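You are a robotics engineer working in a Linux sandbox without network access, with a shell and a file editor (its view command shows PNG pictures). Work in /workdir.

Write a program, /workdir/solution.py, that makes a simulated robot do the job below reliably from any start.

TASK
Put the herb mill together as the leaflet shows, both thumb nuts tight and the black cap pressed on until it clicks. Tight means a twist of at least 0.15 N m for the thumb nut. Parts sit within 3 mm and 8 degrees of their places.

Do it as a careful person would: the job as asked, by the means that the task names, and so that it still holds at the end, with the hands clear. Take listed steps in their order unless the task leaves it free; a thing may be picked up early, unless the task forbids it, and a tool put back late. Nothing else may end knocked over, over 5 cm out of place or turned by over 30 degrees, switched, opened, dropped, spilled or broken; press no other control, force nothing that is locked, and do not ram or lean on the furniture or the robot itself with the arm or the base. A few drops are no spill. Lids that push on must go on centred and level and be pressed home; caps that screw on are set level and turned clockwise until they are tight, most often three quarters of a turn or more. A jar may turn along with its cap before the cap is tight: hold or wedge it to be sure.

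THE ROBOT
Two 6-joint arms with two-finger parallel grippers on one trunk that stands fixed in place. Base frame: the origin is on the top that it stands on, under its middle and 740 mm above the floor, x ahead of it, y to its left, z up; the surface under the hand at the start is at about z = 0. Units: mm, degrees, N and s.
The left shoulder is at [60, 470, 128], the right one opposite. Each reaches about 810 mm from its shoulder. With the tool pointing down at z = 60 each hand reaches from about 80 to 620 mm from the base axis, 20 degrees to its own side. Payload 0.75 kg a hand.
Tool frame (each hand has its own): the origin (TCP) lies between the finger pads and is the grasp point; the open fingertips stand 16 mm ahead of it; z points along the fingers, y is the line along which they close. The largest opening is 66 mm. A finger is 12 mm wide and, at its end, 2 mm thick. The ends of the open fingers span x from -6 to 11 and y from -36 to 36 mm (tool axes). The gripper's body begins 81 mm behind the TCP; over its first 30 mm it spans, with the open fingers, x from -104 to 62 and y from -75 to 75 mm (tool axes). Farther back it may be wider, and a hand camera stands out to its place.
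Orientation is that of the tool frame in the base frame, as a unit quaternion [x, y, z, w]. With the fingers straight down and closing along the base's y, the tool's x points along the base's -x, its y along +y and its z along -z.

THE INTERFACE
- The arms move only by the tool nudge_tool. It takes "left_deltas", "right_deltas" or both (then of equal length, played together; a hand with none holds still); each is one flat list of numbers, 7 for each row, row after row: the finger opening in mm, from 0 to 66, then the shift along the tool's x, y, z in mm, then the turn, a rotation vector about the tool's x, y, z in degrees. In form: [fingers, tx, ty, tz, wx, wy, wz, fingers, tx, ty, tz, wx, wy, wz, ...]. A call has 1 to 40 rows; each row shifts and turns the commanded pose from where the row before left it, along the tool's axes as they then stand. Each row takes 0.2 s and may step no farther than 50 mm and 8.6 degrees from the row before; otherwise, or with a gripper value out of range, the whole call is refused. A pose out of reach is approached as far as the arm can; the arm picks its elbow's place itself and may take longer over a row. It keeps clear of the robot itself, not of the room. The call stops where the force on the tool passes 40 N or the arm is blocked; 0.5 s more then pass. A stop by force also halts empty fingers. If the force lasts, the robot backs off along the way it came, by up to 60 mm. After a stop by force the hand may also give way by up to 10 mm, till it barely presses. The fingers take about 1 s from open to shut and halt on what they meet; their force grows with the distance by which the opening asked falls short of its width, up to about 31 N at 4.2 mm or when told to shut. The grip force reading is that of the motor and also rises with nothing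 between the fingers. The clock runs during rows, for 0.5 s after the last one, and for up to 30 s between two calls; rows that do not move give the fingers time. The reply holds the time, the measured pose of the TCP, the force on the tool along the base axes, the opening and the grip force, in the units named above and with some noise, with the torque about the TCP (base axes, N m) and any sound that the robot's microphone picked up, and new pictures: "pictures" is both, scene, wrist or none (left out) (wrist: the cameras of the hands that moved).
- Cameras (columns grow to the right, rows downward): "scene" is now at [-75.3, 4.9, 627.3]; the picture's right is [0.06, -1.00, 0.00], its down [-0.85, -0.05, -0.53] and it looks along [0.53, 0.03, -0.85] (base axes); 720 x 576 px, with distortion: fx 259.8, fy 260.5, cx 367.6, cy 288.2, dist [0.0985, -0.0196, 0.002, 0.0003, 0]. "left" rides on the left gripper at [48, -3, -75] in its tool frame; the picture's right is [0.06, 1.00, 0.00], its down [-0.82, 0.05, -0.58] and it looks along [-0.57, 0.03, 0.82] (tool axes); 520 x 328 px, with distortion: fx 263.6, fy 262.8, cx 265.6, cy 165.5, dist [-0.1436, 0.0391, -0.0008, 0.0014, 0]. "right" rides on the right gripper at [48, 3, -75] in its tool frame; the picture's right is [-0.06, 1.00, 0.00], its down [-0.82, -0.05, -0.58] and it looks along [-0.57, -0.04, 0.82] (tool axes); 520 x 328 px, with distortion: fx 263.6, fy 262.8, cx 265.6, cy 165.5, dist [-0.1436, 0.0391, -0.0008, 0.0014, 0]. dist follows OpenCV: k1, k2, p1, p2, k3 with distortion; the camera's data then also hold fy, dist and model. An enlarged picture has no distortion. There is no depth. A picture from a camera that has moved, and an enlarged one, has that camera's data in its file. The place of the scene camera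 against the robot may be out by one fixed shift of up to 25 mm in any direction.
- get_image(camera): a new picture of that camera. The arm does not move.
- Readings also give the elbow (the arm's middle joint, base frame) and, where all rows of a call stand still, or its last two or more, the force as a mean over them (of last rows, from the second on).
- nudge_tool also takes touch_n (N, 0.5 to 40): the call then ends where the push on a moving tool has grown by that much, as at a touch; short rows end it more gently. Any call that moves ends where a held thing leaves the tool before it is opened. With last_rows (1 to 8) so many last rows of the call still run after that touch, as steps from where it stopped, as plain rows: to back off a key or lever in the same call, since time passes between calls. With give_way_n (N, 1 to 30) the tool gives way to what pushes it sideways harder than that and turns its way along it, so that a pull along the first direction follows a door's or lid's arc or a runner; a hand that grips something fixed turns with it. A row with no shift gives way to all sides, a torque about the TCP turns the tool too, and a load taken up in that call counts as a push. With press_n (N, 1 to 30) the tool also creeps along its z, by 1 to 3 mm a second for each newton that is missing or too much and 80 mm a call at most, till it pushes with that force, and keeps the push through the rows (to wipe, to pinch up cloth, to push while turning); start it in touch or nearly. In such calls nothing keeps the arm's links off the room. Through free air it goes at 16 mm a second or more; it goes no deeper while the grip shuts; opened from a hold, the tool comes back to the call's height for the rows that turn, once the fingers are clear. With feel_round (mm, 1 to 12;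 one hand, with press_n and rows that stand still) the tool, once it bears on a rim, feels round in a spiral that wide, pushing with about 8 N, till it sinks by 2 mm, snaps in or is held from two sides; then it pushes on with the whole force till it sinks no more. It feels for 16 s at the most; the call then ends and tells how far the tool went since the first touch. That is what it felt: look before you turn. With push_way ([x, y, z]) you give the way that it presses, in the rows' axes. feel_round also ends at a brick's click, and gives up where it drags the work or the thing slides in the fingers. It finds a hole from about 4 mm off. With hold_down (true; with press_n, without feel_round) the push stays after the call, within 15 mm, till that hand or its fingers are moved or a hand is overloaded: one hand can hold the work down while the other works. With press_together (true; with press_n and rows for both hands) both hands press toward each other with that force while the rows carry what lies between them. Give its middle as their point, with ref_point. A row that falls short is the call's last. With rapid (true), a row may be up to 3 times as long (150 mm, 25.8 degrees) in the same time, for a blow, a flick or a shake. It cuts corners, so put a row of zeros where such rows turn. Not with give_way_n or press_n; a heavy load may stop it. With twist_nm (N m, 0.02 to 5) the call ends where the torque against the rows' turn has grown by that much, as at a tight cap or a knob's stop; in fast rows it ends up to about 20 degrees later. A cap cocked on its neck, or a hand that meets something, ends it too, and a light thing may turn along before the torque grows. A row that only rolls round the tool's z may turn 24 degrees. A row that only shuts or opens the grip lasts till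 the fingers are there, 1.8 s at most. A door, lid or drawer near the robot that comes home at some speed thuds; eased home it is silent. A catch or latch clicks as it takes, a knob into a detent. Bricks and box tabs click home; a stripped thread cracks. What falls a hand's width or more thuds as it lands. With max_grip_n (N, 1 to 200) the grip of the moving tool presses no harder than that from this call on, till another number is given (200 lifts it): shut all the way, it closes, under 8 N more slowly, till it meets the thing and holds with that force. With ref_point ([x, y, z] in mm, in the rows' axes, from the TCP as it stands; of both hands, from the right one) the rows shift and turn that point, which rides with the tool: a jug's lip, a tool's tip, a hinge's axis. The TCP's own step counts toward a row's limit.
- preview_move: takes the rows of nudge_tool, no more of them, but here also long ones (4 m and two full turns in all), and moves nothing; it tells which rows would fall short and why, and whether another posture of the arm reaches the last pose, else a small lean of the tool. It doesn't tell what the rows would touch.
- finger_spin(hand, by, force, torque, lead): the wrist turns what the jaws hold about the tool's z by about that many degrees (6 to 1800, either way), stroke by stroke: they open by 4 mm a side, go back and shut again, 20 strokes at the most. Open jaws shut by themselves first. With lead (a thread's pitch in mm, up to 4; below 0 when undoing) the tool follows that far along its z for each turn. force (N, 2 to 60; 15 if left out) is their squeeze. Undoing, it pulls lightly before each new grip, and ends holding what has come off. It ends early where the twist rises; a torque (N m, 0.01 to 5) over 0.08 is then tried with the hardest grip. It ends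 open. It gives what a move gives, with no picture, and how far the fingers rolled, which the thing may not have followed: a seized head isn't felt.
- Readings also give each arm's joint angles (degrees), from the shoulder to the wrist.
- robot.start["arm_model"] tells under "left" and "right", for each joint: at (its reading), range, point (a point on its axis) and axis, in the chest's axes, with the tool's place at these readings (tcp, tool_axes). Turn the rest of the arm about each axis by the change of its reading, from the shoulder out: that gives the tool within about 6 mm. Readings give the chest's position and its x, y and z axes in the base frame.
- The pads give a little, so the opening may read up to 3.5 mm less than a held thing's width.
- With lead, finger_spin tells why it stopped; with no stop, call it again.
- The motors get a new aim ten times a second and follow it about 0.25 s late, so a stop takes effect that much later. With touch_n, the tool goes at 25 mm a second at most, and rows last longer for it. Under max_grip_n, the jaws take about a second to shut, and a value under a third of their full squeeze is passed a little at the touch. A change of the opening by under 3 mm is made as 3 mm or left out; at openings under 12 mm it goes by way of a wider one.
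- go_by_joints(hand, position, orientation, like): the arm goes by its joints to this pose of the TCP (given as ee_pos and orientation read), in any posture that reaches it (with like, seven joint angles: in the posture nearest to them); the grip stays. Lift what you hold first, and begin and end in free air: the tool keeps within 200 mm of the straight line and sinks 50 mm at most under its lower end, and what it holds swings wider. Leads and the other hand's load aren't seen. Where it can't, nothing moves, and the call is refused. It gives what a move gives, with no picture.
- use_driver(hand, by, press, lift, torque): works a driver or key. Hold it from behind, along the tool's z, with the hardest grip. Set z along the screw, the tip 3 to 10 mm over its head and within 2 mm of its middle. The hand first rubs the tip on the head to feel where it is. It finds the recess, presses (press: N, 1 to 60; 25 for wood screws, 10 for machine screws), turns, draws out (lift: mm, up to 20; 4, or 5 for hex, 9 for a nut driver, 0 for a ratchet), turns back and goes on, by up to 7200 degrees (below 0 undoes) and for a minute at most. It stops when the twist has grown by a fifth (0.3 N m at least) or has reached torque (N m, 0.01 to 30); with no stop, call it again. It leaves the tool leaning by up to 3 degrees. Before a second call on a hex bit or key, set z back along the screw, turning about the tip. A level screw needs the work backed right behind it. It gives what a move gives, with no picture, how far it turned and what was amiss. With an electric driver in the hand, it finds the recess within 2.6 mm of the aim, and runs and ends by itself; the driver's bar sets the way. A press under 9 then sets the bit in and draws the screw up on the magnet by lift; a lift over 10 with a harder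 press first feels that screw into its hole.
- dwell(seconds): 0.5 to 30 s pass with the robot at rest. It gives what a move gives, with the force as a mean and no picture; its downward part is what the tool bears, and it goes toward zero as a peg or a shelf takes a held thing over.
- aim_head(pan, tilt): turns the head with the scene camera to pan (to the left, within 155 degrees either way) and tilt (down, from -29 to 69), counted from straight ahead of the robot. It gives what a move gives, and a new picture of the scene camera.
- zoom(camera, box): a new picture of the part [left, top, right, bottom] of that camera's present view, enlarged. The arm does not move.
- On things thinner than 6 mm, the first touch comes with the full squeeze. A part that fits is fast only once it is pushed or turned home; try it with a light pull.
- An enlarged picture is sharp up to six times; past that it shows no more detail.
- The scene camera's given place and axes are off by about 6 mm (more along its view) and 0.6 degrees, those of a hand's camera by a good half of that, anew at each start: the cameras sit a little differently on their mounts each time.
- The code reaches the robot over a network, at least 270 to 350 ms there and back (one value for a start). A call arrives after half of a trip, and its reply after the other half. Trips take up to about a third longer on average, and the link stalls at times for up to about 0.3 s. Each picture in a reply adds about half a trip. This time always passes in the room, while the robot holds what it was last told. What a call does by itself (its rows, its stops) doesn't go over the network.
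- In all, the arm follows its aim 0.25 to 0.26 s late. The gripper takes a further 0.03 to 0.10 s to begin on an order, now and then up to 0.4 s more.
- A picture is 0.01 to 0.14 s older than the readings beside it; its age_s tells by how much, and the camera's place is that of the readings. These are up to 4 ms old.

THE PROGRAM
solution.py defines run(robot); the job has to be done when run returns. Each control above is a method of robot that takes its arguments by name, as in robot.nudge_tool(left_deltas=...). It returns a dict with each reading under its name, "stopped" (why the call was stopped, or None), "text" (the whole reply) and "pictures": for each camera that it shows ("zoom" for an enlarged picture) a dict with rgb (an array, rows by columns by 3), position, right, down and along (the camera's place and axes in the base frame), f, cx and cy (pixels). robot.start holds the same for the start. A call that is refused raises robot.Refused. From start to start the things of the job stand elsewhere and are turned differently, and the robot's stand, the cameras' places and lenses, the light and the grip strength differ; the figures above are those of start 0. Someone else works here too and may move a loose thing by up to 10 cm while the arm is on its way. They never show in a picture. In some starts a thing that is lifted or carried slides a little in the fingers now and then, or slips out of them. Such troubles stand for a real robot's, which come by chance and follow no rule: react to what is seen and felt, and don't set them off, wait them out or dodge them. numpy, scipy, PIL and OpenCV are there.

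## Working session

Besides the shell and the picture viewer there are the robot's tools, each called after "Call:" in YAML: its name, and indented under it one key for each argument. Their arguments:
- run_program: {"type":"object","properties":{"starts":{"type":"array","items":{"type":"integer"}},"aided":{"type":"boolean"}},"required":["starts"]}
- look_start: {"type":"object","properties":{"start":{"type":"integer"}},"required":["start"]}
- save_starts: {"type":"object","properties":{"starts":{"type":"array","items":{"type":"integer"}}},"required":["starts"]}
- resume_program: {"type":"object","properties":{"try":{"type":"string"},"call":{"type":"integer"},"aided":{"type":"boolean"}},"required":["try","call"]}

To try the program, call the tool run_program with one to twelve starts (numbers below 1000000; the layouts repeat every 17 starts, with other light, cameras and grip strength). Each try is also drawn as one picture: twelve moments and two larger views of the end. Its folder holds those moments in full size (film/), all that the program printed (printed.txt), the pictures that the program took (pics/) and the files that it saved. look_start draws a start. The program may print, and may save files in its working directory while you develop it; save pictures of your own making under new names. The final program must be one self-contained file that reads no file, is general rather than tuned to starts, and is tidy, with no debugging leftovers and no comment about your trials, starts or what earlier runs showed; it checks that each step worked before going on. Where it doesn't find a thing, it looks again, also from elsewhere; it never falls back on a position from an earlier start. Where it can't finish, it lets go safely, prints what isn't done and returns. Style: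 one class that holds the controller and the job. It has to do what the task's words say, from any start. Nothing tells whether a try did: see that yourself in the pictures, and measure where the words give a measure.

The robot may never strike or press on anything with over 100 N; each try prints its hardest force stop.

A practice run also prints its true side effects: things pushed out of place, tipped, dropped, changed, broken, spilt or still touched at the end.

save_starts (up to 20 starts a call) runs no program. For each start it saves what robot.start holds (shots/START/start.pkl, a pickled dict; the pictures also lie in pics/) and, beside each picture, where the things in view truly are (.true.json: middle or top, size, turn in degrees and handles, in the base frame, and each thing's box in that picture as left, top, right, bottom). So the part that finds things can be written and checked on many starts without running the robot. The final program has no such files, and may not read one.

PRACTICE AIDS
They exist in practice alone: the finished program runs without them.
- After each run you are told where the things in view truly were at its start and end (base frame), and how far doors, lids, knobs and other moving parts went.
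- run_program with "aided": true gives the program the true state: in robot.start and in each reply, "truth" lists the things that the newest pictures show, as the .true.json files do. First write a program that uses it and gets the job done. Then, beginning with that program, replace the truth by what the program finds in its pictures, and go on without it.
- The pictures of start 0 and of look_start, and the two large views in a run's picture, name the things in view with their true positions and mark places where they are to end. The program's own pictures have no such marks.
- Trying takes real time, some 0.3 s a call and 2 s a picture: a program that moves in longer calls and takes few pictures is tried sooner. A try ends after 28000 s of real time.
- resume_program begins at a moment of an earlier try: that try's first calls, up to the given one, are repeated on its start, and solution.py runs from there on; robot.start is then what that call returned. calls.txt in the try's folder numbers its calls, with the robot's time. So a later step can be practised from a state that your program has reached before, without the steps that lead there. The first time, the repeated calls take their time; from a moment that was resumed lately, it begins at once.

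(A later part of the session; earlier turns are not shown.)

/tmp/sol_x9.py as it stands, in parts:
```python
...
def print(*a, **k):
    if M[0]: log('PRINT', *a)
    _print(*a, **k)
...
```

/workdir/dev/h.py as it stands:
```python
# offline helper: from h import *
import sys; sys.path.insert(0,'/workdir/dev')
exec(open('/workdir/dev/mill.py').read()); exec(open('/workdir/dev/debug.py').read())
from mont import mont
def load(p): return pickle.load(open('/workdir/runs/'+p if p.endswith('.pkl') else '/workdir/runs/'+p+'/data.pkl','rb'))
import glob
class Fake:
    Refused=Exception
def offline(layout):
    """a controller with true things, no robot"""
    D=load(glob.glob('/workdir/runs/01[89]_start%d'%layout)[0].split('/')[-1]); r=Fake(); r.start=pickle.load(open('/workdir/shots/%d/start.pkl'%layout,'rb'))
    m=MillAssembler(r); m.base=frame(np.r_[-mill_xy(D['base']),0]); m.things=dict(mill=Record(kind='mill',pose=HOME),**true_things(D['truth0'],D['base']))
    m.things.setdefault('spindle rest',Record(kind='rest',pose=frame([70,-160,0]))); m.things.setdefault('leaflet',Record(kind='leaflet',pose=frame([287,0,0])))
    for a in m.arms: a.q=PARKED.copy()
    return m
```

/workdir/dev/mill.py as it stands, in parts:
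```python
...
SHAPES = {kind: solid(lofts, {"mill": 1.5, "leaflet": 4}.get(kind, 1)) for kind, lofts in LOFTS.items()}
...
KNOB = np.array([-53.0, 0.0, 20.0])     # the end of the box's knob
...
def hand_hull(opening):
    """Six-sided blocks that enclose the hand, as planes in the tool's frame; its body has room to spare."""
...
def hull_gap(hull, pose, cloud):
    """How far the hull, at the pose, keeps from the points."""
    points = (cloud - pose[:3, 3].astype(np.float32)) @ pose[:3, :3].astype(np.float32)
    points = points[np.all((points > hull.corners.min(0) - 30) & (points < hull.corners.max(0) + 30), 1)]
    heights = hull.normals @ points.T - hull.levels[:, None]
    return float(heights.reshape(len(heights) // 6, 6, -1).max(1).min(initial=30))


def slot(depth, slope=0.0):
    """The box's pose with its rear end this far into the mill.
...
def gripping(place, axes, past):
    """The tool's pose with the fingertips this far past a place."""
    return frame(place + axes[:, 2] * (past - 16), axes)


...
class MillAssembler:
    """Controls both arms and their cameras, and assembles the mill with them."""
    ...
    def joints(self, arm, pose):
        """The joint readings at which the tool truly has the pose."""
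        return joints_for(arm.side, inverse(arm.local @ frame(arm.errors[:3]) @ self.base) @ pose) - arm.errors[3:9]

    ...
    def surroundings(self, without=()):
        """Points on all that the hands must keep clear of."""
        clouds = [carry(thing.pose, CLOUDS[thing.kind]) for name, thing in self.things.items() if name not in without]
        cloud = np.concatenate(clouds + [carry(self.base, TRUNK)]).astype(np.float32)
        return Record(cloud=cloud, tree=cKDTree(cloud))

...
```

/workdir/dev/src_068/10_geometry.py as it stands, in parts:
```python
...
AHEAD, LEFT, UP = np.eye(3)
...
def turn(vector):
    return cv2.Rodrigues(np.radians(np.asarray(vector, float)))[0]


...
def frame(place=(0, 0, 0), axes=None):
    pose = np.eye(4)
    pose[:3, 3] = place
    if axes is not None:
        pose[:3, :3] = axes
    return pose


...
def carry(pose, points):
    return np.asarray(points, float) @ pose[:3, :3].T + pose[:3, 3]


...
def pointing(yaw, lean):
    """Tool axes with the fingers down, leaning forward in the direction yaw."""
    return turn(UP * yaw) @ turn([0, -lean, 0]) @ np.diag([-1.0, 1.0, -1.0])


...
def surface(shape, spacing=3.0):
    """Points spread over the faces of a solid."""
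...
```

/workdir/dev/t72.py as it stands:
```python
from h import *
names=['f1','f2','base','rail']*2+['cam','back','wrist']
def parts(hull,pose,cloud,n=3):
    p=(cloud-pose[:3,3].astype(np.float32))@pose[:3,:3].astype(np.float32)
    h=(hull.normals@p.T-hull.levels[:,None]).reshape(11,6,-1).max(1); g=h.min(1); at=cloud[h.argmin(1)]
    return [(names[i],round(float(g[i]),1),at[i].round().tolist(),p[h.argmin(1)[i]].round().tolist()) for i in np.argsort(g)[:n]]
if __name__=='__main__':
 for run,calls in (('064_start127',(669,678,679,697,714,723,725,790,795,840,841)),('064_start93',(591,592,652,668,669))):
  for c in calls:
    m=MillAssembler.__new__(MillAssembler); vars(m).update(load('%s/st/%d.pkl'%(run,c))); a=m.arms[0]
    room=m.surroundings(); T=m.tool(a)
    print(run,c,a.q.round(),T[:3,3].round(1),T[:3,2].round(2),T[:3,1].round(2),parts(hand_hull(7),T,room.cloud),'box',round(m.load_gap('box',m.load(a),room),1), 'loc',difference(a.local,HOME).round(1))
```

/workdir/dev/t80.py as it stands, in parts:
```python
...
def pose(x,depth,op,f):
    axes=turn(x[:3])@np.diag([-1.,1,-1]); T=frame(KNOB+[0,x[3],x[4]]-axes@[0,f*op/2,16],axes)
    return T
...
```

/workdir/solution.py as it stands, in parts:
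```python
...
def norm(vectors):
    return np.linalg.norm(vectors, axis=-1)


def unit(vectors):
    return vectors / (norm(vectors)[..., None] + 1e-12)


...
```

```bash
cd /workdir/dev; cat src/70_handling.py
```

```text
    # ----------------------------------------------------------- planning

    def strains(self, arm, tools):
        """The arm's strain at each of many poses of the tool; infinite where the hand would meet the table."""
        lowest = (tools[..., 2, :3] @ hand_hull(0).corners.T).min(-1) + tools[..., 2, 3]
        return np.where(lowest > 0.5, strain(self.joints(arm, tools)), np.inf)

    def awkwardness(self, arm, tools, opening, room):
        """How strained and cramped the arm is at the tool's poses and on its way back from the first of them.

        It is infinite where the arm cannot be there.
        """
        tools = np.array([*tools, *[tools[0] @ frame(UP * -back) for back in (20, 45)]])
        postures = self.joints(arm, tools)
        worst = strain(postures).max()
        if (worst == np.inf or np.abs(postures - postures[0]).max() > 100
                or any(self.gap(arm, q, room, opening) < 0.5 for q in postures)):
            return np.inf
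        gap = min(hull_gap(hand_hull(round(opening + 2)), raised(tool, 7), room.cloud) for tool in tools)
        return worst + 0.3 * max(0, 8 - gap)

    def misgiving(self, name, arm, tool):
        """A cost for holding the hand much as it was held in earlier attempts at this part."""
        return 2 * sum(tried.name == name and tried.side == arm.side and tried.way @ tool[:3, 2] > 0.94
                       for tried in self.tried)

    def holds(self, name, seats, choices):
        """The hands and grasps that can have a part at one of the seats, each with its best seat; the best first.

        A seat has the part's pose there, the poses that it passes on its way in, and a cost.
        """
        room, found = self.surroundings([name]), []
        poses, costs = np.array([(seat.pose, *seat.passes) for seat in seats]), np.array([seat.cost for seat in seats])
        for arm, grasp in product(self.arms, choices if seats else ()):
            tools, best = poses @ grasp.pose, Record(cost=np.inf)
            bounds = 2 * self.strains(arm, tools).max(1) + costs + grasp.cost
            for k in np.argsort(bounds):
                if bounds[k] >= best.cost:
                    break
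                cost = (2 * self.awkwardness(arm, tools[k], grasp.opening, room) + costs[k] + grasp.cost
                        + self.misgiving(name, arm, tools[k, 0]))
                if cost < best.cost:
                    best = Record(arm=arm, grasp=grasp, seat=seats[k], cost=cost)
            if best.cost < np.inf:
                found.append(best)
        return sorted(found, key=lambda hold: hold.cost)

    def best_hold(self, name, holds, pose, room):
        """The best of the holds that also suits the part in this pose, or in one just like it; or None."""
        if not holds:
            return None
        starts, best = pose @ twins(KIND[name]), Record(cost=np.inf)
        tools = starts @ np.array([[hold.grasp.pose] for hold in holds])
        by_left = [[hold.arm is self.arms[0]] for hold in holds]
        bounds = np.where(by_left, *[self.strains(arm, tools) for arm in self.arms])
        bounds += [[hold.cost] for hold in holds]
        for k in np.argsort(bounds, None):
            if bounds.flat[k] >= best.cost:
                break
            hold, start = holds[k // len(starts)], starts[k % len(starts)]
            tool, opening = start @ hold.grasp.pose, hold.grasp.opening
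            cost = (hold.cost + self.awkwardness(hold.arm, [tool], opening, room)
                    + 0.7 * max(0, 4 - hull_gap(hand_hull(round(opening)), tool, room.cloud)))
            if cost < best.cost:
                best = Record(arm=hold.arm, grasp=hold.grasp, start=start, seat=hold.seat, cost=cost)
        return best if best.cost < np.inf else None

    def seats(self, name):
        """The poses that a part may have in its place, each with those that it passes on the way."""
        kind = KIND[name]
        height, gates = SEATS[kind]
        taken = [self.things[other].pose[1, 3] for other in self.fitted if KIND[other] == "nut"]
        places = [y for y in (STUD_Y, -STUD_Y) if y not in taken] if kind == "nut" else [0]
        swing = {"nut": STROKE / 2, "crank": 33}.get(kind, 0)
        yaws = {"hopper": (90, -90), "crank": (-90,)}.get(kind, range(0, 360, 15))
        return [seat_at(upright([0, y, height], yaw), upright([0, y, self.over(name)], yaw),
                        *[upright([0, y, height], yaw + way * swing) for way in (1, -1) if swing])
                for y, yaw in product(places, yaws)]

    @staticmethod
    def over(name):
        """The height at which a part is brought over its place."""
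        height, gates = SEATS[KIND[name]]
        return max(height + gates[0], SPINDLE_TOP * (name == "hopper")) + 14

    def free_spots(self, name):
        """Places on the table with room for a part, the handiest for both arms first."""
        room, radius = self.surroundings([name]), norm(CLOUDS[KIND[name]][:, :2]).max()
        low = cKDTree(room.cloud[room.cloud[:, 2] < 130, :2])
        spots = carry(self.base, [(x, y, 0) for x in range(140, 531, 30) for y in range(-390, 391, 30)])
        gaps = low.query(spots[:, :2])[0] - radius
        reach = np.max([norm(spots - carry(self.base, SHOULDER * [1, sign, 0])) for sign in (1, -1)], 0)
        return [spots[k] for k in np.argsort(reach - 2 * np.minimum(gaps, 45)) if gaps[k] > 18]

    def stops(self, name, holds, stance):
        """Seats on the table, in the stance and well spread, from which one of the holds can take a part up."""
        room, found, used = self.surroundings([name]), [], []
        for spot in self.free_spots(name):
            if len(used) == 16 or any(norm(spot - other) < 15 + 7 * len(used) for other in used):
                continue
            poses = [upright(spot, yaw) @ stance for yaw in range(0, 360 if period(KIND[name], stance) else 1, 30)]
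            plans = [plan for plan in (self.best_hold(name, holds, pose, room) for pose in poses) if plan]
            found += [seat_at(twin, cost=plan.cost + slant(stance) / 10)
                      for plan in plans for twin in plan.start @ twins(KIND[name])]
            if plans:
                used.append(spot)
        return found

    def plan_relay(self, name, holds):
        """The best way to put a part down anew, so that one of the holds can follow, maybe after more such moves."""
        kind, start = KIND[name], self.things[name].pose
        fallen = slant(start) > 20 or kind == "spindle"
        for _ in range(4 if fallen else 2):
            stops = [stop for stance in resting(kind, start) for stop in self.stops(name, holds, stance)]
            holds = self.holds(name, stops, grasps(kind, fallen))
            plan = self.best_hold(name, holds, start, self.surroundings([name]))
            if plan:
                return plan
        self.vacant.append(self.things.pop(name).pose[:3, 3])       # something else may have been taken for it
        raise Stuck(f"no hand can bring the {name} to its place")

    # ---------------------------------------------------- taking and putting

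    def inspect(self, arm, name, reach):
        """Measure the pose of a part that stands before the hand."""
        thing = self.things[name]
        view = self.look(arm, carry(thing.pose, CLOUDS[thing.kind]), reach + 5)
        others = self.in_the_way(view, thing.pose[:3, 3], [name])
        found = refine(view, thing.kind, polish(view, thing.kind, thing.pose, reach, reach, others).pose, others,
                       (3, 3, 2, 0.6, 0.6, 3), (9, 7, 5, 4, 3, 2, 1.5))
        if found.quality < LIKENESS[thing.kind] - 0.2:
            self.vacant.append(self.things.pop(name).pose[:3, 3])
            raise Trouble(f"the {name} is not where it was")
        error = thing.pose[2, 3] - found.pose[2, 3]     # the part's height is known better than the hand's
        thing.pose, arm.local = raised(found.pose, error), raised(arm.local, error)

    def approach(self, name, plan):
        """Bring the open fingers round a part with the planned hand and grasp."""
        arm, grasp, thing = plan.arm, plan.grasp, self.things[name]
        self.park(self.other(arm))
        self.set_fingers(arm, grasp.opening)
        self.travel(arm, thing.pose @ grasp.pose @ frame(UP * -45))
        self.inspect(arm, name, 14)
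        self.slide(arm, thing.pose @ grasp.pose @ frame(UP * -18))
        self.inspect(arm, name, 4)
        self.slide(arm, thing.pose @ grasp.pose, 4)
        self.settle(arm, thing.pose @ grasp.pose, UP * 12, 1.0, 1.0)

    def grasp(self, name, plan):
        arm, grasp, thing = plan.arm, plan.grasp, self.things[name]
        self.approach(name, plan)
        self.set_fingers(arm, 0)
        if not -4.5 < self.width(arm) - grasp.width < 2:
            self.let_go(arm, grasp.opening)
            raise Trouble(f"the fingers missed the {name}")
        in_hand = inverse(self.tool(arm)) @ thing.pose
        in_hand[1, 3] -= carry(in_hand @ grasp.pose, UP * 12)[1]
        arm.held = Record(name=name, kind=thing.kind, pose=in_hand, grasp=grasp, origin=thing.pose)
        del self.things[name]

    def lift(self, arm):
        """Raise the held part; it is first drawn off the spindle, out of the slot or from under the mill's plate."""
        pose, tool, rise = self.load(arm), self.tool(arm), 25
        if arm.held.kind == "box" and in_slot(pose, -10):
            self.bring(arm, frame(AHEAD * (slot(-12) - pose)[0, 3]) @ pose, free=False)
        elif norm(pose[:2, 3]) < 25 and pose[2, 3] > 40:
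            rise = max(rise, self.over(arm.held.name) - pose[2, 3])
        elif carry(pose, CLOUDS[arm.held.kind])[:, 2].min() < 12:
            room = self.surroundings()

            def space(shift):
                return min(self.clearance(arm, self.joints(arm, frame(shift + UP * height) @ tool), room)
                           for height in (12, 25, 45))

            if space(0) < 5:
                aside = max((turn(UP * way) @ AHEAD * 20 for way in range(0, 360, 30)),
                            key=lambda shift: space(shift) + space(shift / 2))
                self.slide(arm, raised(tool, 4), 2, free=False)
                self.slide(arm, frame(aside + UP * 5) @ tool, 4, free=False)
        self.slide(arm, raised(self.tool(arm), rise), 4, free=False)

    def load(self, arm):
        """The pose of the part in the hand."""
        return self.tool(arm) @ arm.held.pose

    def regard(self, arm):
        """Measure how the part lies in the fingers. Returns whether it shows there."""
        held, tool, pose = arm.held, self.tool(arm), self.load(arm)
        grip = tool @ frame(UP * 12, turn([90, 0, 0]))
        for slip, swing in ((5, 14), (26, 40)):
            view = self.look(arm, carry(pose, CLOUDS[held.kind]), slip + 2)
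            others = view.screens + ([(self.assembly(), HOME)] if norm(pose[:2, 3]) < 110 else [])
            found = refine(view, held.kind, pose, others, (1.5, 1.5, 0.5, 0.5, 0.5, 1), (14, 9, 7, 5, 3, 2, 1.5), grip)
            for plane, reach, turns in [(grip, slip, swing)] + [(pose, 2, 32)] * (held.kind in ("crank", "hopper")):
                moved = refine(view, held.kind, polish(view, held.kind, pose, reach, turns, others, plane).pose, others,
                               (2, 2, 0.5, 1, 1, 4), (9, 7, 5, 3, 2, 1.5), plane)
                far = norm((moved.pose - pose)[:3, 3]) > 12
                if moved.quality > max(found.quality + 0.04, far * (LIKENESS[held.kind] - 0.1)):
                    found = moved
            if found.quality > LIKENESS[held.kind] - 0.05:
                break
        shows = found.quality > LIKENESS[held.kind] - 0.25
        if shows:
            held.pose = inverse(tool) @ found.pose
        return shows

    def bring(self, arm, pose, step=4.0, **options):
        self.slide(arm, pose @ inverse(arm.held.pose), step, **options)

    def let_go(self, arm, opening):
        """Open the fingers and draw the hand back; what it held stays where it is."""
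        if arm.held:
            self.things[arm.held.name] = Record(kind=arm.held.kind, pose=self.load(arm))
        arm.held = None
        self.set_fingers(arm, opening)
        self.slide(arm, self.tool(arm) @ frame(UP * -45), 5, free=False)

    def put_down(self, arm, pose):
        """Set the held part down on the table."""
        name = arm.held.name
        self.travel(arm, raised(pose, 25) @ inverse(arm.held.pose))
        self.regard(arm)
        self.bring(arm, raised(pose, -3), 3, free=False)
        self.let_go(arm, arm.held.grasp.opening)
        self.things[name].pose = frame((self.things[name].pose - pose)[:3, 3] * [1, 1, 0]) @ pose
        self.inspect(arm, name, 8)

    def take(self, name, plan):
        self.things[name].pose = plan.start
        self.grasp(name, plan)
        self.lift(plan.arm)
        self.regard(plan.arm)

    def fetch(self, name, seats, choices):
        """Take up a part so that it can go to one of the seats, passing it on by the table if need be."""
        endings = self.holds(name, seats, choices)
        for _ in range(5):
            plan = self.best_hold(name, endings, self.things[name].pose, self.surroundings([name]))
            if plan:
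                self.take(name, plan)
                self.tried.append(Record(name=name, side=plan.arm.side, way=(plan.seat.pose @ plan.grasp.pose)[:3, 2]))
                return plan
            plan = self.plan_relay(name, endings)
            self.take(name, plan)
            self.put_down(plan.arm, plan.seat.pose)
        raise Stuck(f"no hand can bring the {name} to its place")

    # ------------------------------------------------------- at the mill

    def assembly(self):
        return merged([(SHAPES[self.things[name].kind], self.things[name].pose) for name in ["mill", *self.fitted]])

    def orient(self, arm, *points):
        """Take a picture of the mill and of the points, and correct the arm's idea of its place from it."""
        points = [block(-54, 54, -76, 76, 67, 67).reshape(-1, 3), UP[None] * 175, *points]
        solids = [(SHAPES[self.things[name].kind], self.things[name].pose) for name in self.loose()
                  if norm(self.things[name].pose[:2, 3]) < 110]
        if arm and arm.held:
            points.append(carry(self.load(arm), CLOUDS[arm.held.kind]))
            solids.append((SHAPES[arm.held.kind], self.load(arm)))
        view = self.look(arm, np.concatenate(points), 4)
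        found = resect(view, view.pose, self.assembly(), 4, view.screens + solids, (2, 0.5))
        if found.quality > 0.5:
            if arm:
                arm.local = shifted(HOME, difference(found.pose @ inverse(view.pose) @ arm.local, HOME))
                view.screens = [(view.screens[0][0], self.tool(arm))]
            view.pose = found.pose
        return view

    def check_load(self, arm):
        """Measure the held part against the mill."""
        self.orient(arm)
        if not self.regard(arm):
            raise Trouble(f"the {arm.held.name} does not show in the fingers")

    def height(self, arm, seat):
        """How far the held part is above the seat."""
        return self.load(arm)[2, 3] - seat[2, 3]

    def bear(self, arm, force, path=(), **options):
        """Have the robot press straight down with the force, while the arm follows the path."""
        aims = [q + joints_for(arm.side, arm.aim) - arm.q for q in path]
        self.play(arm, aims, 4, press_n=force, push_way=(-arm.aim[2, :3]).tolist(), **options)
        self.take_up_aim(arm)

    def wiggle(self, arm, seat, angle):
        """Turn the held part to and fro about its axis while it bears down, and end at the seat's heading."""
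        level = raised(seat, self.height(arm, seat))
        poses = [self.tool(arm)] + [level @ upright([0, 0, 0], way * angle) @ inverse(arm.held.pose)
                                    for way in (0, 1, 0, -1, 0)]
        self.bear(arm, 3, [q for a, b in zip(poses, poses[1:]) for q in self.line(arm, a, b, 1.5)])

    def sinking(self, arm):
        """How the held part moves for a degree of the shoulder."""
        return self.base[:3, :3] @ jacobian(arm.side, arm.q + arm.errors[3:9], arm.held.pose[:3, 3])[:3, 1]

    def line_up(self, arm, pose):
        """Hold the part just clear of the pose, where the shoulder alone can lower it there."""
        way = self.sinking(arm)
        over = frame(4 * way / way[2]) @ pose
        self.bring(arm, over, free=False)
        self.check_load(arm)
        self.settle(arm, over @ inverse(arm.held.pose), arm.held.pose[:3, 3], 0.5, 1.5)

    def descend(self, arm, height, force):
        """Lower the held part with the shoulder alone, so that the other joints stay put, and press on."""
        shoulder, aim = np.eye(6)[1], joints_for(arm.side, arm.aim)
        end = arm.q + shoulder * (height - self.load(arm)[2, 3]) / self.sinking(arm)[2]
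        step = shoulder * (end + self.lag(arm, end, shoulder) - aim)
        aims = [aim + step * k / 6 for k in range(1, 7)]
        if self.play(arm, aims + [aims[-1], aims[-1] + self.give(arm, UP * -force)]):
            self.take_up_aim(arm)

    def enter(self, arm, seat, gate, tactics):
        """Lower the held part past the height above its seat at which it has to find a hole or a pin.

        Where it stays on the rim, the tactics are tried in turn: to feel round, or to wiggle by an angle.
        """
        for _ in range(4):
            self.line_up(arm, raised(seat, gate))
            self.descend(arm, seat[2, 3] + gate - 2.5, 3)
            for tactic in tactics:
                if self.height(arm, seat) < gate - 2.5:
                    return
                if tactic == "feel":
                    self.bear(arm, 4, feel_round=3)
                else:
                    self.wiggle(arm, seat, tactic)
            if self.height(arm, seat) < gate - 2.5:
                return
        raise Trouble(f"the {arm.held.name} does not find its way onto the mill")

    def confirm(self, arm, name, seat):
        """Look at a part that was let go of, and count it as fitted if it sits in its place."""
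        view, thing = self.orient(arm, carry(seat, CLOUDS[KIND[name]])), self.things[name]
        others = view.screens + [(self.assembly(), HOME)]
        sags = (0, 4, 8) if name == "crank" else (0,)      # the crank hangs in its play until the cap is on
        found = max((refine(view, thing.kind, seat @ frame(axes=turn([0, sag, 0])), others, (0.6, 0.6, 3, 3, 3, 3),
                            (12, 9, 7, 5, 4, 3, 2, 1.5)) for sag in sags), key=lambda trial: trial.quality)
        thing.pose = found.pose
        miss = difference(found.pose, seat)
        if found.quality < 0.5 or norm(miss[:3]) > 2.5 + max(sags) / 6 or norm(miss[3:]) > 5 + max(sags):
            raise Trouble(f"the {name} does not sit in its place")
        thing.pose = found.pose if name == "crank" else seat
        self.fitted.append(name)

    def carry_over(self, name, choices):
        """Take a part and hold it over its place."""
        plan = self.fetch(name, self.seats(name), choices)
        arm, seat = plan.arm, plan.seat.pose
        self.travel(arm, raised(seat, self.over(name) - seat[2, 3]) @ inverse(arm.held.pose))
        self.orient(arm)
        return arm, seat

    def set_on(self, name):
        """Bring a part over the mill and lower it onto its seat."""
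        arm, seat = self.carry_over(name, grasps(KIND[name]))
        gates = SEATS[KIND[name]][1]
        for gate in gates:
            last = {"hopper": ("feel", 2.5), "crank": (15, 33)}.get(name) if gate == gates[-1] else None
            self.enter(arm, seat, gate, last or ("feel",))
        self.bring(arm, raised(seat, -1), 3, push=UP * -4)
        for angle in {"hopper": (2.5, 2.5), "crank": (15, 33, 33)}.get(name, (8, 8)):
            if self.height(arm, seat) > 2.3:
                self.wiggle(arm, seat, angle)
        if name == "crank" and self.height(arm, seat) > 5:      # the other parts slide home by their weight
            raise Trouble("the crank sticks on the spindle")
        self.follow(arm, [arm.q], free=False)
        self.let_go(arm, arm.held.grasp.opening)
        self.confirm(arm, name, seat)
```

```bash
cd /workdir/dev; cat > t84.py <<'E'
import os; os.environ['OMP_NUM_THREADS']='1'; os.environ['OPENBLAS_NUM_THREADS']='1'
from h import *
from t72 import parts
m=MillAssembler.__new__(MillAssembler); vars(m).update(load('064_start93/st/cap.pkl')); room=m.surroundings(['box']); a=m.arms[0]
dense=np.concatenate([carry(t.pose,surface(SHAPES[t.kind],2.5)) for n,t in m.things.items() if n in m.fitted+['mill']]).astype(np.float32)
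dense=dense[dense[:,0]<25]
box=surface(SHAPES['box'],1.5).astype(np.float32); box=box[box[:,0]<-20]
def tool(yaw,lean,roll,past=5,op=66,dz=0):
    axes=pointing(yaw,lean)@turn(UP*roll); H=hand_hull(op)
    f=-np.sign(axes[2,1])
    T=frame([-12,0,dz])@gripping(KNOB,axes,past)@frame(LEFT*-f*(op/2+1))
    for _ in range(6):
        g=hull_gap(H,T,box); T=frame([min(g,8),0,0])@T
    return T
if __name__=='__main__':
  print({k:t.pose[:3,3].round() for k,t in m.things.items()})
  for depth in (20,45,70,88):
    out=[]
    for yaw,lean,roll in product(range(-115,-74,5),range(60,91,5),range(0,360,10)):
        axes=pointing(yaw,lean)@turn(UP*roll)
        if abs(axes[2,1])<0.6 or axes[0,0]>0: continue
        T=tool(yaw,lean,roll); W=slot(depth)@T; q=m.joints(a,W); H=hand_hull(66)
        if q[0]>75 or abs(q[3])>168: continue
        g=hull_gap(H,W,dense); low=carry(W,H.corners)[:,2].min()
        out.append((-round(min(g,low),1),(yaw,lean,roll),q.round(),round(low),[p[:3] for p in parts(H,W,dense,1)],parts(H,T,box,1)[0][2:]))
    print('depth',depth)
    for o in sorted(out,key=lambda o:o[0])[:8]: print('  ',*o)
E
time python3 t84.py; grep -n "def pointing" -A8 src/10_geometry.py
```

```text
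{'mill': array([0., 0., 0.]), 'leaflet': array([228.,  -3.,   0.]), 'box': array([ -49., -178.,    0.]), 'spindle rest': array([  69., -160.,    0.]), 'spindle': array([ 0.,  0., 53.]), 'ring': array([ 0.,  0., 68.]), 'hopper': array([ 0.,  0., 76.]), 'first nut': array([  0., -60.,  82.]), 'second nut': array([ 0., 60., 82.]), 'lid': array([  0.,   0., 124.]), 'collar': array([  0.,   0., 139.]), 'crank': array([  0.,  -1., 149.]), 'cap': array([  0.,   0., 161.])}
depth 20
   9.4 (-110, 80, 240) [ 72.  21. 148. 135.  69. -53.] -7 [('back', -9.4, [-27.0, 76.0, 58.0])] ([-52.0, 6.0, 16.0], [-9.0, 35.0, 3.0])
   11.3 (-110, 75, 230) [ 72.  18. 146. 133.  61. -39.] -11 [('back', -8.5, [-29.0, 76.0, 58.0])] ([-52.0, 6.0, 16.0], [-9.0, 35.0, 4.0])
   11.5 (-110, 70, 230) [ 73.  14. 145. 130.  52. -35.] -1 [('back', -11.5, [-19.0, 76.0, 58.0])] ([-52.0, 7.0, 18.0], [-8.0, 34.0, 2.0])
   13.6 (-110, 65, 230) [ 75.  11. 144. 127.  44. -29.] 10 [('back', -13.6, [-22.0, 76.0, 67.0])] ([-52.0, 7.0, 18.0], [-9.0, 34.0, 3.0])
   13.8 (-110, 75, 240) [ 74.  17. 147. 134.  60. -49.] 2 [('back', -13.8, [-14.0, 76.0, 58.0])] ([-52.0, 7.0, 18.0], [-9.0, 34.0, 1.0])
   14.3 (-110, 85, 250) [ 73.  25. 149. 138.  77. -66.] -14 [('back', -10.6, [-22.0, 76.0, 58.0])] ([-36.0, 29.0, 13.0], [-21.0, 37.0, -26.0])
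   14.5 (-115, 70, 220) [ 70.  16. 142. 121.  54. -22.] -14 [('back', -14.2, [-29.0, 76.0, 58.0])] ([-52.0, 6.0, 16.0], [-9.0, 34.0, 4.0])
   14.5 (-110, 70, 220) [ 72.  15. 145. 129.  53. -25.] -14 [('back', -7.6, [-40.0, 76.0, 67.0])] ([-52.0, 6.0, 16.0], [-9.0, 34.0, 5.0])
depth 45
   -0.6 (-100, 65, 230) [ 74.  10. 146. 140.  42. -35.] 10 [('rail', 0.6, [-54.0, 71.0, 67.0])] ([-52.0, 7.0, 18.0], [-8.0, 34.0, 5.0])
   -0.3 (-100, 70, 240) [ 75.  12. 148. 144.  50. -49.] 11 [('back', 0.3, [14.0, 76.0, 67.0])] ([-52.0, 7.0, 18.0], [-9.0, 34.0, 4.0])
   0.5 (-115, 75, 290) [ 74.  16. 148. 129.  61. -98.] 3 [('back', -0.5, [-11.0, 58.0, 96.0])] ([-36.0, 29.0, 26.0], [-24.0, 49.0, -34.0])
   0.7 (-100, 75, 240) [ 74.  16. 149. 146.  60. -53.] 2 [('rail', -0.7, [-54.0, 76.0, 67.0])] ([-52.0, 7.0, 18.0], [-8.0, 34.0, 4.0])
   3.5 (-100, 70, 230) [ 73.  13. 148. 142.  51. -39.] -1 [('rail', -3.5, [-54.0, 76.0, 67.0])] ([-52.0, 5.0, 17.0], [-8.0, 34.0, 7.0])
   5.3 (-105, 70, 230) [ 70.  14. 146. 133.  52. -35.] -1 [('rail', -5.3, [-54.0, 76.0, 62.0])] ([-52.0, 5.0, 17.0], [-8.0, 34.0, 6.0])
   5.7 (-105, 65, 230) [ 72.  11. 144. 130.  43. -30.] 10 [('back', -5.7, [2.0, 76.0, 67.0])] ([-52.0, 7.0, 18.0], [-9.0, 34.0, 4.0])
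   5.9 (-105, 75, 240) [ 71.  16. 147. 136.  60. -50.] 2 [('back', -5.9, [14.0, 76.0, 58.0])] ([-52.0, 7.0, 18.0], [-9.0, 34.0, 2.0])
depth 70
   -2.5 (-95, 75, 260) [ 75.  14. 150. 152.  59. -74.] 5 [('rail', 2.5, [-47.0, 76.0, 67.0])] ([-52.0, 7.0, 20.0], [-9.0, 34.0, 3.0])
   -2.0 (-95, 75, 250) [ 73.  15. 150. 150.  59. -63.] 3 [('rail', 2.0, [-40.0, 76.0, 67.0])] ([-52.0, 7.0, 18.0], [-9.0, 35.0, 4.0])
   -1.6 (-95, 75, 240) [ 71.  16. 150. 148.  59. -53.] 2 [('rail', 1.6, [-33.0, 76.0, 67.0])] ([-52.0, 5.0, 17.0], [-8.0, 34.0, 6.0])
   -1.2 (-95, 70, 250) [ 74.  11. 149. 149.  49. -60.] 11 [('rail', 1.2, [-45.0, 76.0, 67.0])] ([-52.0, 7.0, 19.0], [-9.0, 35.0, 4.0])
   -1.0 (-95, 65, 250) [ 75.   8. 147. 146.  40. -57.] 20 [('rail', 1.0, [-49.0, 76.0, 67.0])] ([-52.0, 7.0, 20.0], [-9.0, 34.0, 4.0])
   -0.3 (-100, 80, 270) [ 71.  19. 150. 145.  68. -85.] 0 [('rail', 1.1, [-47.0, 76.0, 67.0])] ([-52.0, 7.0, 20.0], [-10.0, 36.0, 2.0])
   0.1 (-100, 75, 280) [ 74.  14. 150. 145.  59. -92.] 5 [('rail', -0.1, [-52.0, 76.0, 67.0])] ([-52.0, 7.0, 20.0], [-10.0, 38.0, 2.0])
   0.3 (-95, 70, 240) [ 72.  12. 148. 147.  50. -50.] 11 [('base', -0.3, [-20.0, 30.0, 112.0])] ([-52.0, 7.0, 18.0], [-9.0, 34.0, 5.0])
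depth 88
   -2.5 (-90, 75, 260) [ 74.  14. 151. 157.  58. -75.] 5 [('f1', 2.5, [-50.0, 45.0, 31.0])] ([-52.0, 7.0, 20.0], [-9.0, 34.0, 4.0])
   -1.9 (-90, 70, 260) [ 75.  10. 149. 156.  48. -73.] 14 [('f1', 1.9, [-50.0, 45.0, 36.0])] ([-52.0, 7.0, 20.0], [-9.0, 35.0, 4.0])
   -1.1 (-90, 75, 250) [ 72.  15. 150. 155.  59. -65.] 3 [('f1', 1.1, [-23.0, 23.0, 106.0])] ([-52.0, 7.0, 18.0], [-9.0, 35.0, 5.0])
   0.4 (-95, 75, 260) [ 70.  15. 149. 147.  59. -72.] 5 [('f1', -0.4, [-50.0, 45.0, 29.0])] ([-52.0, 7.0, 20.0], [-9.0, 34.0, 3.0])
   0.9 (-95, 70, 260) [ 71.  11. 148. 145.  49. -69.] 14 [('f1', -0.9, [-50.0, 45.0, 33.0])] ([-52.0, 7.0, 20.0], [-9.0, 35.0, 4.0])
   1.4 (-95, 75, 250) [ 68.  15. 149. 145.  59. -62.] 3 [('f1', -1.4, [-23.0, 23.0, 106.0])] ([-52.0, 7.0, 18.0], [-9.0, 35.0, 4.0])
   1.8 (-95, 75, 270) [ 72.  14. 150. 148.  58. -83.] 9 [('f1', -1.8, [-50.0, 45.0, 31.0])] ([-52.0, 7.0, 21.0], [-9.0, 35.0, 3.0])
   1.9 (-95, 80, 270) [ 71.  19. 151. 149.  68. -85.] 0 [('f1', -1.9, [-50.0, 45.0, 29.0])] ([-52.0, 7.0, 20.0], [-9.0, 35.0, 3.0])
67:def pointing(yaw, lean):
68-    """Tool axes with the fingers down, leaning forward in the direction yaw."""
69-    return turn(UP * yaw) @ turn([0, -lean, 0]) @ np.diag([-1.0, 1.0, -1.0])
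70-
71-
72-def heading(vector):
73-    return np.degrees(np.arctan2(vector[1], vector[0]))
74-
75-
real	0m25.403s
user	0m22.212s
sys	0m3.163s
```

```bash
cd /workdir; cmp solution.py dev/solution_068.py && echo same; cd dev; cat > t85.py <<'E'
import os; os.environ['OMP_NUM_THREADS']='1'; os.environ['OPENBLAS_NUM_THREADS']='1'
from h import *
from t72 import parts
from scipy.optimize import minimize
m=MillAssembler.__new__(MillAssembler); vars(m).update(load('064_start93/st/cap.pkl')); room=m.surroundings(['box']); a=m.arms[0]
dense=np.concatenate([carry(t.pose,surface(SHAPES[t.kind],2.5)) for n,t in m.things.items() if n in m.fitted+['mill']]).astype(np.float32)
dense=dense[dense[:,0]<25]
box=surface(SHAPES['box'],1.5).astype(np.float32); box=box[box[:,0]<-25]
H=hand_hull(66)
def axes_of(x): return turn([0,x[0],0])@pointing(-90,x[1])@turn(UP*-x[2])
def tool(x):
    axes=axes_of(x); T=frame([-14,0,0])@gripping(KNOB,axes,-3)@frame(LEFT*33*np.sign(axes[1,1]))
    for _ in range(6):
        T=frame([min(hull_gap(H,T,box),8),0,0])@T
    return T
def ev(x,depth):
    T=tool(x); W=slot(depth)@T; q=m.joints(a,W)
    return W,q,hull_gap(H,W,dense),carry(W,H.corners)[:,2].min(),T
if __name__=='__main__':
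  # seed from the pose found at depth 72
  z=unit(np.array([-0.18,-0.37,-0.91])); xx=np.array([-0.98,0.02,0.18]); xx=unit(xx-z*(xx@z)); R=np.c_[xx,np.cross(z,xx),z]
  x72=minimize(lambda x:np.abs(axes_of(x)-R).sum(),[10,22,90],method='Nelder-Mead').x; print(x72)
  for seq in ((72,78,83,86,88,91),(66,60,54,48,42,36,30,24,18,12)):
    x=x72
    for depth in seq:
        x0=x
        def c(x):
            W,q,g,low,T=ev(x,depth)
            return -min(g,low+1,8)+3*max(0,q[0]-76.3)+0.02*norm(x-x0)
        x=min((minimize(c,x0+d,method='Nelder-Mead',options=dict(maxfev=120,initial_simplex=np.r_[[x0+d],x0+d+np.diag([3,4,8])])) for d in (np.zeros(3),np.array([2,3,-6]),np.array([-2,-3,6]))),key=lambda r:r.fun).x
        W,q,g,low,T=ev(x,depth); print(depth,x.round(1),q.round(1),'low %.1f'%low,[p[:3] for p in parts(H,W,dense,2)],parts(H,T,box,1)[0][2:],flush=True)
E
time python3 t85.py
```

```text
same
[11.19 21.75 88.64]
72 [10.4 21.  88.1] [ 76.3   3.7 129.8  25.1  29.4  51.7] low 4.7 [('f1', 5.7, [-54.0, 15.0, 67.0]), ('back', 5.7, [2.0, 36.0, 114.0])] ([-52.0, 2.0, 27.0], [-6.0, -34.0, 11.0])
78 [ 7.1 22.8 83. ] [ 76.3   3.1 131.2  22.9  25.5  47.1] low 2.4 [('f1', 3.4, [-54.0, 13.0, 67.0]), ('back', 3.4, [6.0, 37.0, 124.0])] ([-52.0, 1.0, 27.0], [-6.0, -34.0, 11.0])
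83 [ 4.2 23.2 76.2] [ 76.3   2.9 131.3  18.4  23.7  43.2] low 2.5 [('f2', 2.6, [-61.0, 56.0, 2.0]), ('f1', 2.6, [-54.0, 9.0, 67.0])] ([-52.0, 1.0, 27.0], [-6.0, -33.0, 12.0])
86 [ 2.6 23.  73. ] [ 76.3   2.9 131.   15.1  23.3  42.4] low 3.1 [('f1', 1.5, [-54.0, 6.0, 67.0]), ('f2', 1.6, [-51.0, 56.0, 4.0])] ([-52.0, 0.0, 27.0], [-6.0, -34.0, 12.0])
88 [ 1.2 24.4 71. ] [ 76.3   2.6 132.1  14.7  20.8  40.1] low 2.1 [('f1', 1.0, [-54.0, 6.0, 67.0]), ('f2', 1.0, [-46.0, 56.0, 4.0])] ([-52.0, 0.0, 27.0], [-6.0, -34.0, 12.0])
91 [-0.5 26.5 67.9] [ 76.    2.3 133.5  15.4  17.2  35.3] low 0.8 [('f2', -0.1, [-41.0, 56.0, 4.0]), ('f1', -0.1, [-54.0, 9.0, 67.0])] ([-52.0, 0.0, 27.0], [-6.0, -34.0, 13.0])
66 [12.3 20.9 88. ] [ 76.3   3.9 129.8  28.   30.4  49.9] low 4.6 [('back', 5.6, [7.0, 69.0, 96.0]), ('base', 7.9, [-54.0, 76.0, 58.0])] ([-52.0, 2.0, 27.0], [-7.0, -34.0, 10.0])
60 [13.  22.8 82.8] [ 76.3   3.7 131.4  32.3  28.2  40.8] low 1.6 [('back', 2.5, [7.0, 69.0, 96.0]), ('base', 7.2, [-54.0, 76.0, 58.0])] ([-52.0, 1.0, 27.0], [-6.0, -34.0, 11.0])
54 [13.7 24.9 77.6] [ 76.3   3.5 133.1  37.9  26.   30.4] low -1.6 [('back', -0.7, [9.0, 35.0, 112.0]), ('base', 6.5, [-54.0, 76.0, 58.0])] ([-52.0, 1.0, 27.0], [-6.0, -34.0, 11.0])
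48 [14.4 27.5 72. ] [ 76.3   3.4 135.1  46.   23.5  17.4] low -5.0 [('back', -4.0, [4.0, 71.0, 96.0]), ('base', 5.9, [-54.0, 76.0, 58.0])] ([-52.0, 1.0, 27.0], [-6.0, -34.0, 11.0])
42 [15.1 30.4 66.4] [ 76.3   3.5 137.2  56.7  21.3   1.7] low -8.2 [('back', -7.2, [4.0, 71.0, 96.0]), ('base', 6.3, [-54.0, 76.0, 58.0])] ([-52.0, 1.0, 27.0], [-6.0, -34.0, 11.0])
36 [16.4 32.1 61.9] [ 76.3   3.8 138.3  64.7  21.1 -10.1] low -10.2 [('back', -9.2, [4.0, 36.0, 119.0]), ('rail', 6.7, [-49.0, 76.0, 67.0])] ([-52.0, 1.0, 27.0], [-6.0, -34.0, 11.0])
30 [18.  33.2 58.4] [ 76.3   4.3 139.   70.9  21.7 -18.7] low -11.8 [('back', -10.8, [-2.0, 36.0, 117.0]), ('rail', 4.4, [-54.0, 76.0, 67.0])] ([-52.0, 1.0, 27.0], [-6.0, -34.0, 11.0])
24 [15.5 39.2 31.9] [ 76.3   4.8 141.2  92.7  19.3 -68. ] low -10.2 [('base', -9.2, [-50.0, 74.0, 58.0]), ('back', -8.5, [-7.0, 34.0, 127.0])] ([-52.0, 0.0, 27.0], [-6.0, -33.0, 13.0])
18 [20.3 58.   6.4] [  74.7   12.7  149.3  139.5   42.6 -138.1] low -5.2 [('base', -5.3, [-50.0, 70.0, 58.0]), ('f1', -5.3, [-50.0, 45.0, 38.0])] ([-52.0, 2.0, 27.0], [-5.0, -33.0, 13.0])
12 [20.9 57.6  6.5] [  76.    12.5  149.4  140.3   42.2 -137.3] low -5.9 [('base', -4.9, [-54.0, 71.0, 58.0]), ('f1', -4.9, [-74.0, 53.0, 6.0])] ([-52.0, 2.0, 27.0], [-5.0, -33.0, 13.0])
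real	1m2.673s
user	1m1.989s
sys	0m0.427s
```

```bash
cd /workdir/dev; cat > t86.py <<'E'
from t85 import *
import sys
z=unit(np.array([-0.35,-0.49,-0.8])); xx=np.array([-0.8,-0.29,0.53]); xx=unit(xx-z*(xx@z)); R=np.c_[xx,np.cross(z,xx),z]
x45=minimize(lambda x:np.abs(axes_of(x)-R).sum(),[20,30,110],method='Nelder-Mead').x; print(x45)
for seq in ([(46,50,54,58,62,66,70),(40,34,28,22,16,10)][int(sys.argv[1])],):
    x=x45
    for depth in seq:
        x0=x
        def c(x):
            W,q,g,low,T=ev(x,depth)
            return -min(g,low+1,8)+3*max(0,q[0]-76.3)+0.02*norm(x-x0)
        x=min((minimize(c,x0+d,method='Nelder-Mead',options=dict(maxfev=150,initial_simplex=np.r_[[x0+d],x0+d+np.diag([3,4,8])])) for d in (np.zeros(3),np.array([4,0,6]),np.array([-2,-3,-6]))),key=lambda r:r.fun).x
        W,q,g,low,T=ev(x,depth); print(depth,x.round(1),q.round(1),'low %.1f'%low,[p[:3] for p in parts(H,W,dense,2)],parts(H,T,box,1)[0][2:],flush=True)
E
(python3 t86.py 0 > /tmp/a.txt &); python3 t86.py 1; sleep 8; cat /tmp/a.txt
```

```text
[ 23.63  29.3  109.44]
40 [ 33.2  36.4 113.1] [ 75.1   5.9 141.6  87.3  33.9  27.3] low 9.5 [('f1', 8.0, [-54.0, 40.0, 58.0]), ('base', 8.2, [-54.0, 35.0, 67.0])] ([-36.0, 22.0, 38.0], [-19.0, -46.0, -23.0])
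34 [ 33.3  36.2 113. ] [ 76.3   5.7 141.8  88.1  33.3  27.4] low 9.6 [('wrist', 10.7, [-54.0, 76.0, 67.0]), ('f1', 10.8, [-54.0, 40.0, 58.0])] ([-36.0, 22.0, 38.0], [-20.0, -46.0, -23.0])
28 [ 35.4  33.7 111.1] [ 76.3   6.3 140.3  83.   35.3  31.4] low 11.3 [('back', 9.8, [-54.0, 76.0, 58.0]), ('wrist', 11.4, [-54.0, 67.0, 67.0])] ([-36.0, 20.0, 38.0], [-20.0, -46.0, -24.0])
22 [ 37.8  31.2 109.1] [ 76.3   7.2 138.8  79.1  38.   34.1] low 12.1 [('back', 8.1, [-54.0, 76.0, 58.0]), ('wrist', 11.9, [-54.0, 57.0, 67.0])] ([-36.0, 19.0, 38.0], [-20.0, -46.0, -26.0])
16 [ 41.8  29.1 107. ] [ 76.3   8.8 137.6  78.   41.8  34.5] low 8.1 [('back', 8.0, [-54.0, 76.0, 58.0]), ('wrist', 14.0, [-54.0, 55.0, 67.0])] ([-36.0, 19.0, 38.0], [-22.0, -46.0, -31.0])
10 [ 48.2  23.8 109.8] [ 76.3  11.9 133.9  73.5  49.2  43.6] low 7.0 [('back', 8.2, [-54.0, 76.0, 58.0]), ('wrist', 13.3, [-54.0, 55.0, 67.0])] ([-36.0, 20.0, 38.0], [-24.0, -47.0, -42.0])
[ 23.63  29.3  109.44]
46 [ 23.1  28.9 109.8] [ 76.3   3.5 136.2  59.1  28.6  47.2] low 7.6 [('back', 7.9, [-12.0, 76.0, 67.0]), ('f1', 7.9, [-54.0, 22.0, 67.0])] ([-52.0, 4.0, 26.0], [-7.0, -37.0, 8.0])
50 [ 21.4  29.3 109.4] [ 76.3   3.2 136.4  58.2  27.2  46.8] low 6.2 [('f1', 7.2, [-54.0, 20.0, 67.0]), ('rail', 7.2, [-29.0, 21.0, 117.0])] ([-52.0, 4.0, 26.0], [-7.0, -36.0, 9.0])
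54 [ 19.9  29.6 109.4] [ 76.3   3.  136.6  57.4  25.9  46.8] low 5.2 [('f1', 6.2, [-54.0, 20.0, 67.0]), ('rail', 6.2, [-29.0, 21.0, 117.0])] ([-52.0, 4.0, 26.0], [-7.0, -36.0, 9.0])
58 [ 18.4  30.  109.2] [ 76.3   2.7 136.8  56.7  24.6  46.6] low 4.1 [('rail', 5.1, [-29.0, 21.0, 117.0]), ('f1', 5.1, [-54.0, 20.0, 67.0])] ([-52.0, 4.0, 26.0], [-7.0, -36.0, 9.0])
62 [ 16.8  30.  108.7] [ 76.3   2.5 136.8  54.8  23.4  46.9] low 3.0 [('f1', 4.0, [-54.0, 20.0, 67.0]), ('rail', 4.0, [-29.0, 21.0, 119.0])] ([-52.0, 4.0, 26.0], [-7.0, -36.0, 10.0])
66 [ 15.   29.9 107.6] [ 76.3   2.4 136.8  52.7  22.3  47. ] low 1.8 [('rail', 2.8, [-29.0, 23.0, 124.0]), ('f1', 3.0, [-54.0, 20.0, 67.0])] ([-52.0, 4.0, 26.0], [-7.0, -35.0, 10.0])
70 [11.4 20.5 89.8] [ 76.3   3.9 129.4  25.9  30.5  53.1] low 5.5 [('f1', 6.5, [-54.0, 15.0, 67.0]), ('back', 6.5, [0.0, 36.0, 112.0])] ([-52.0, 2.0, 27.0], [-7.0, -34.0, 11.0])
```

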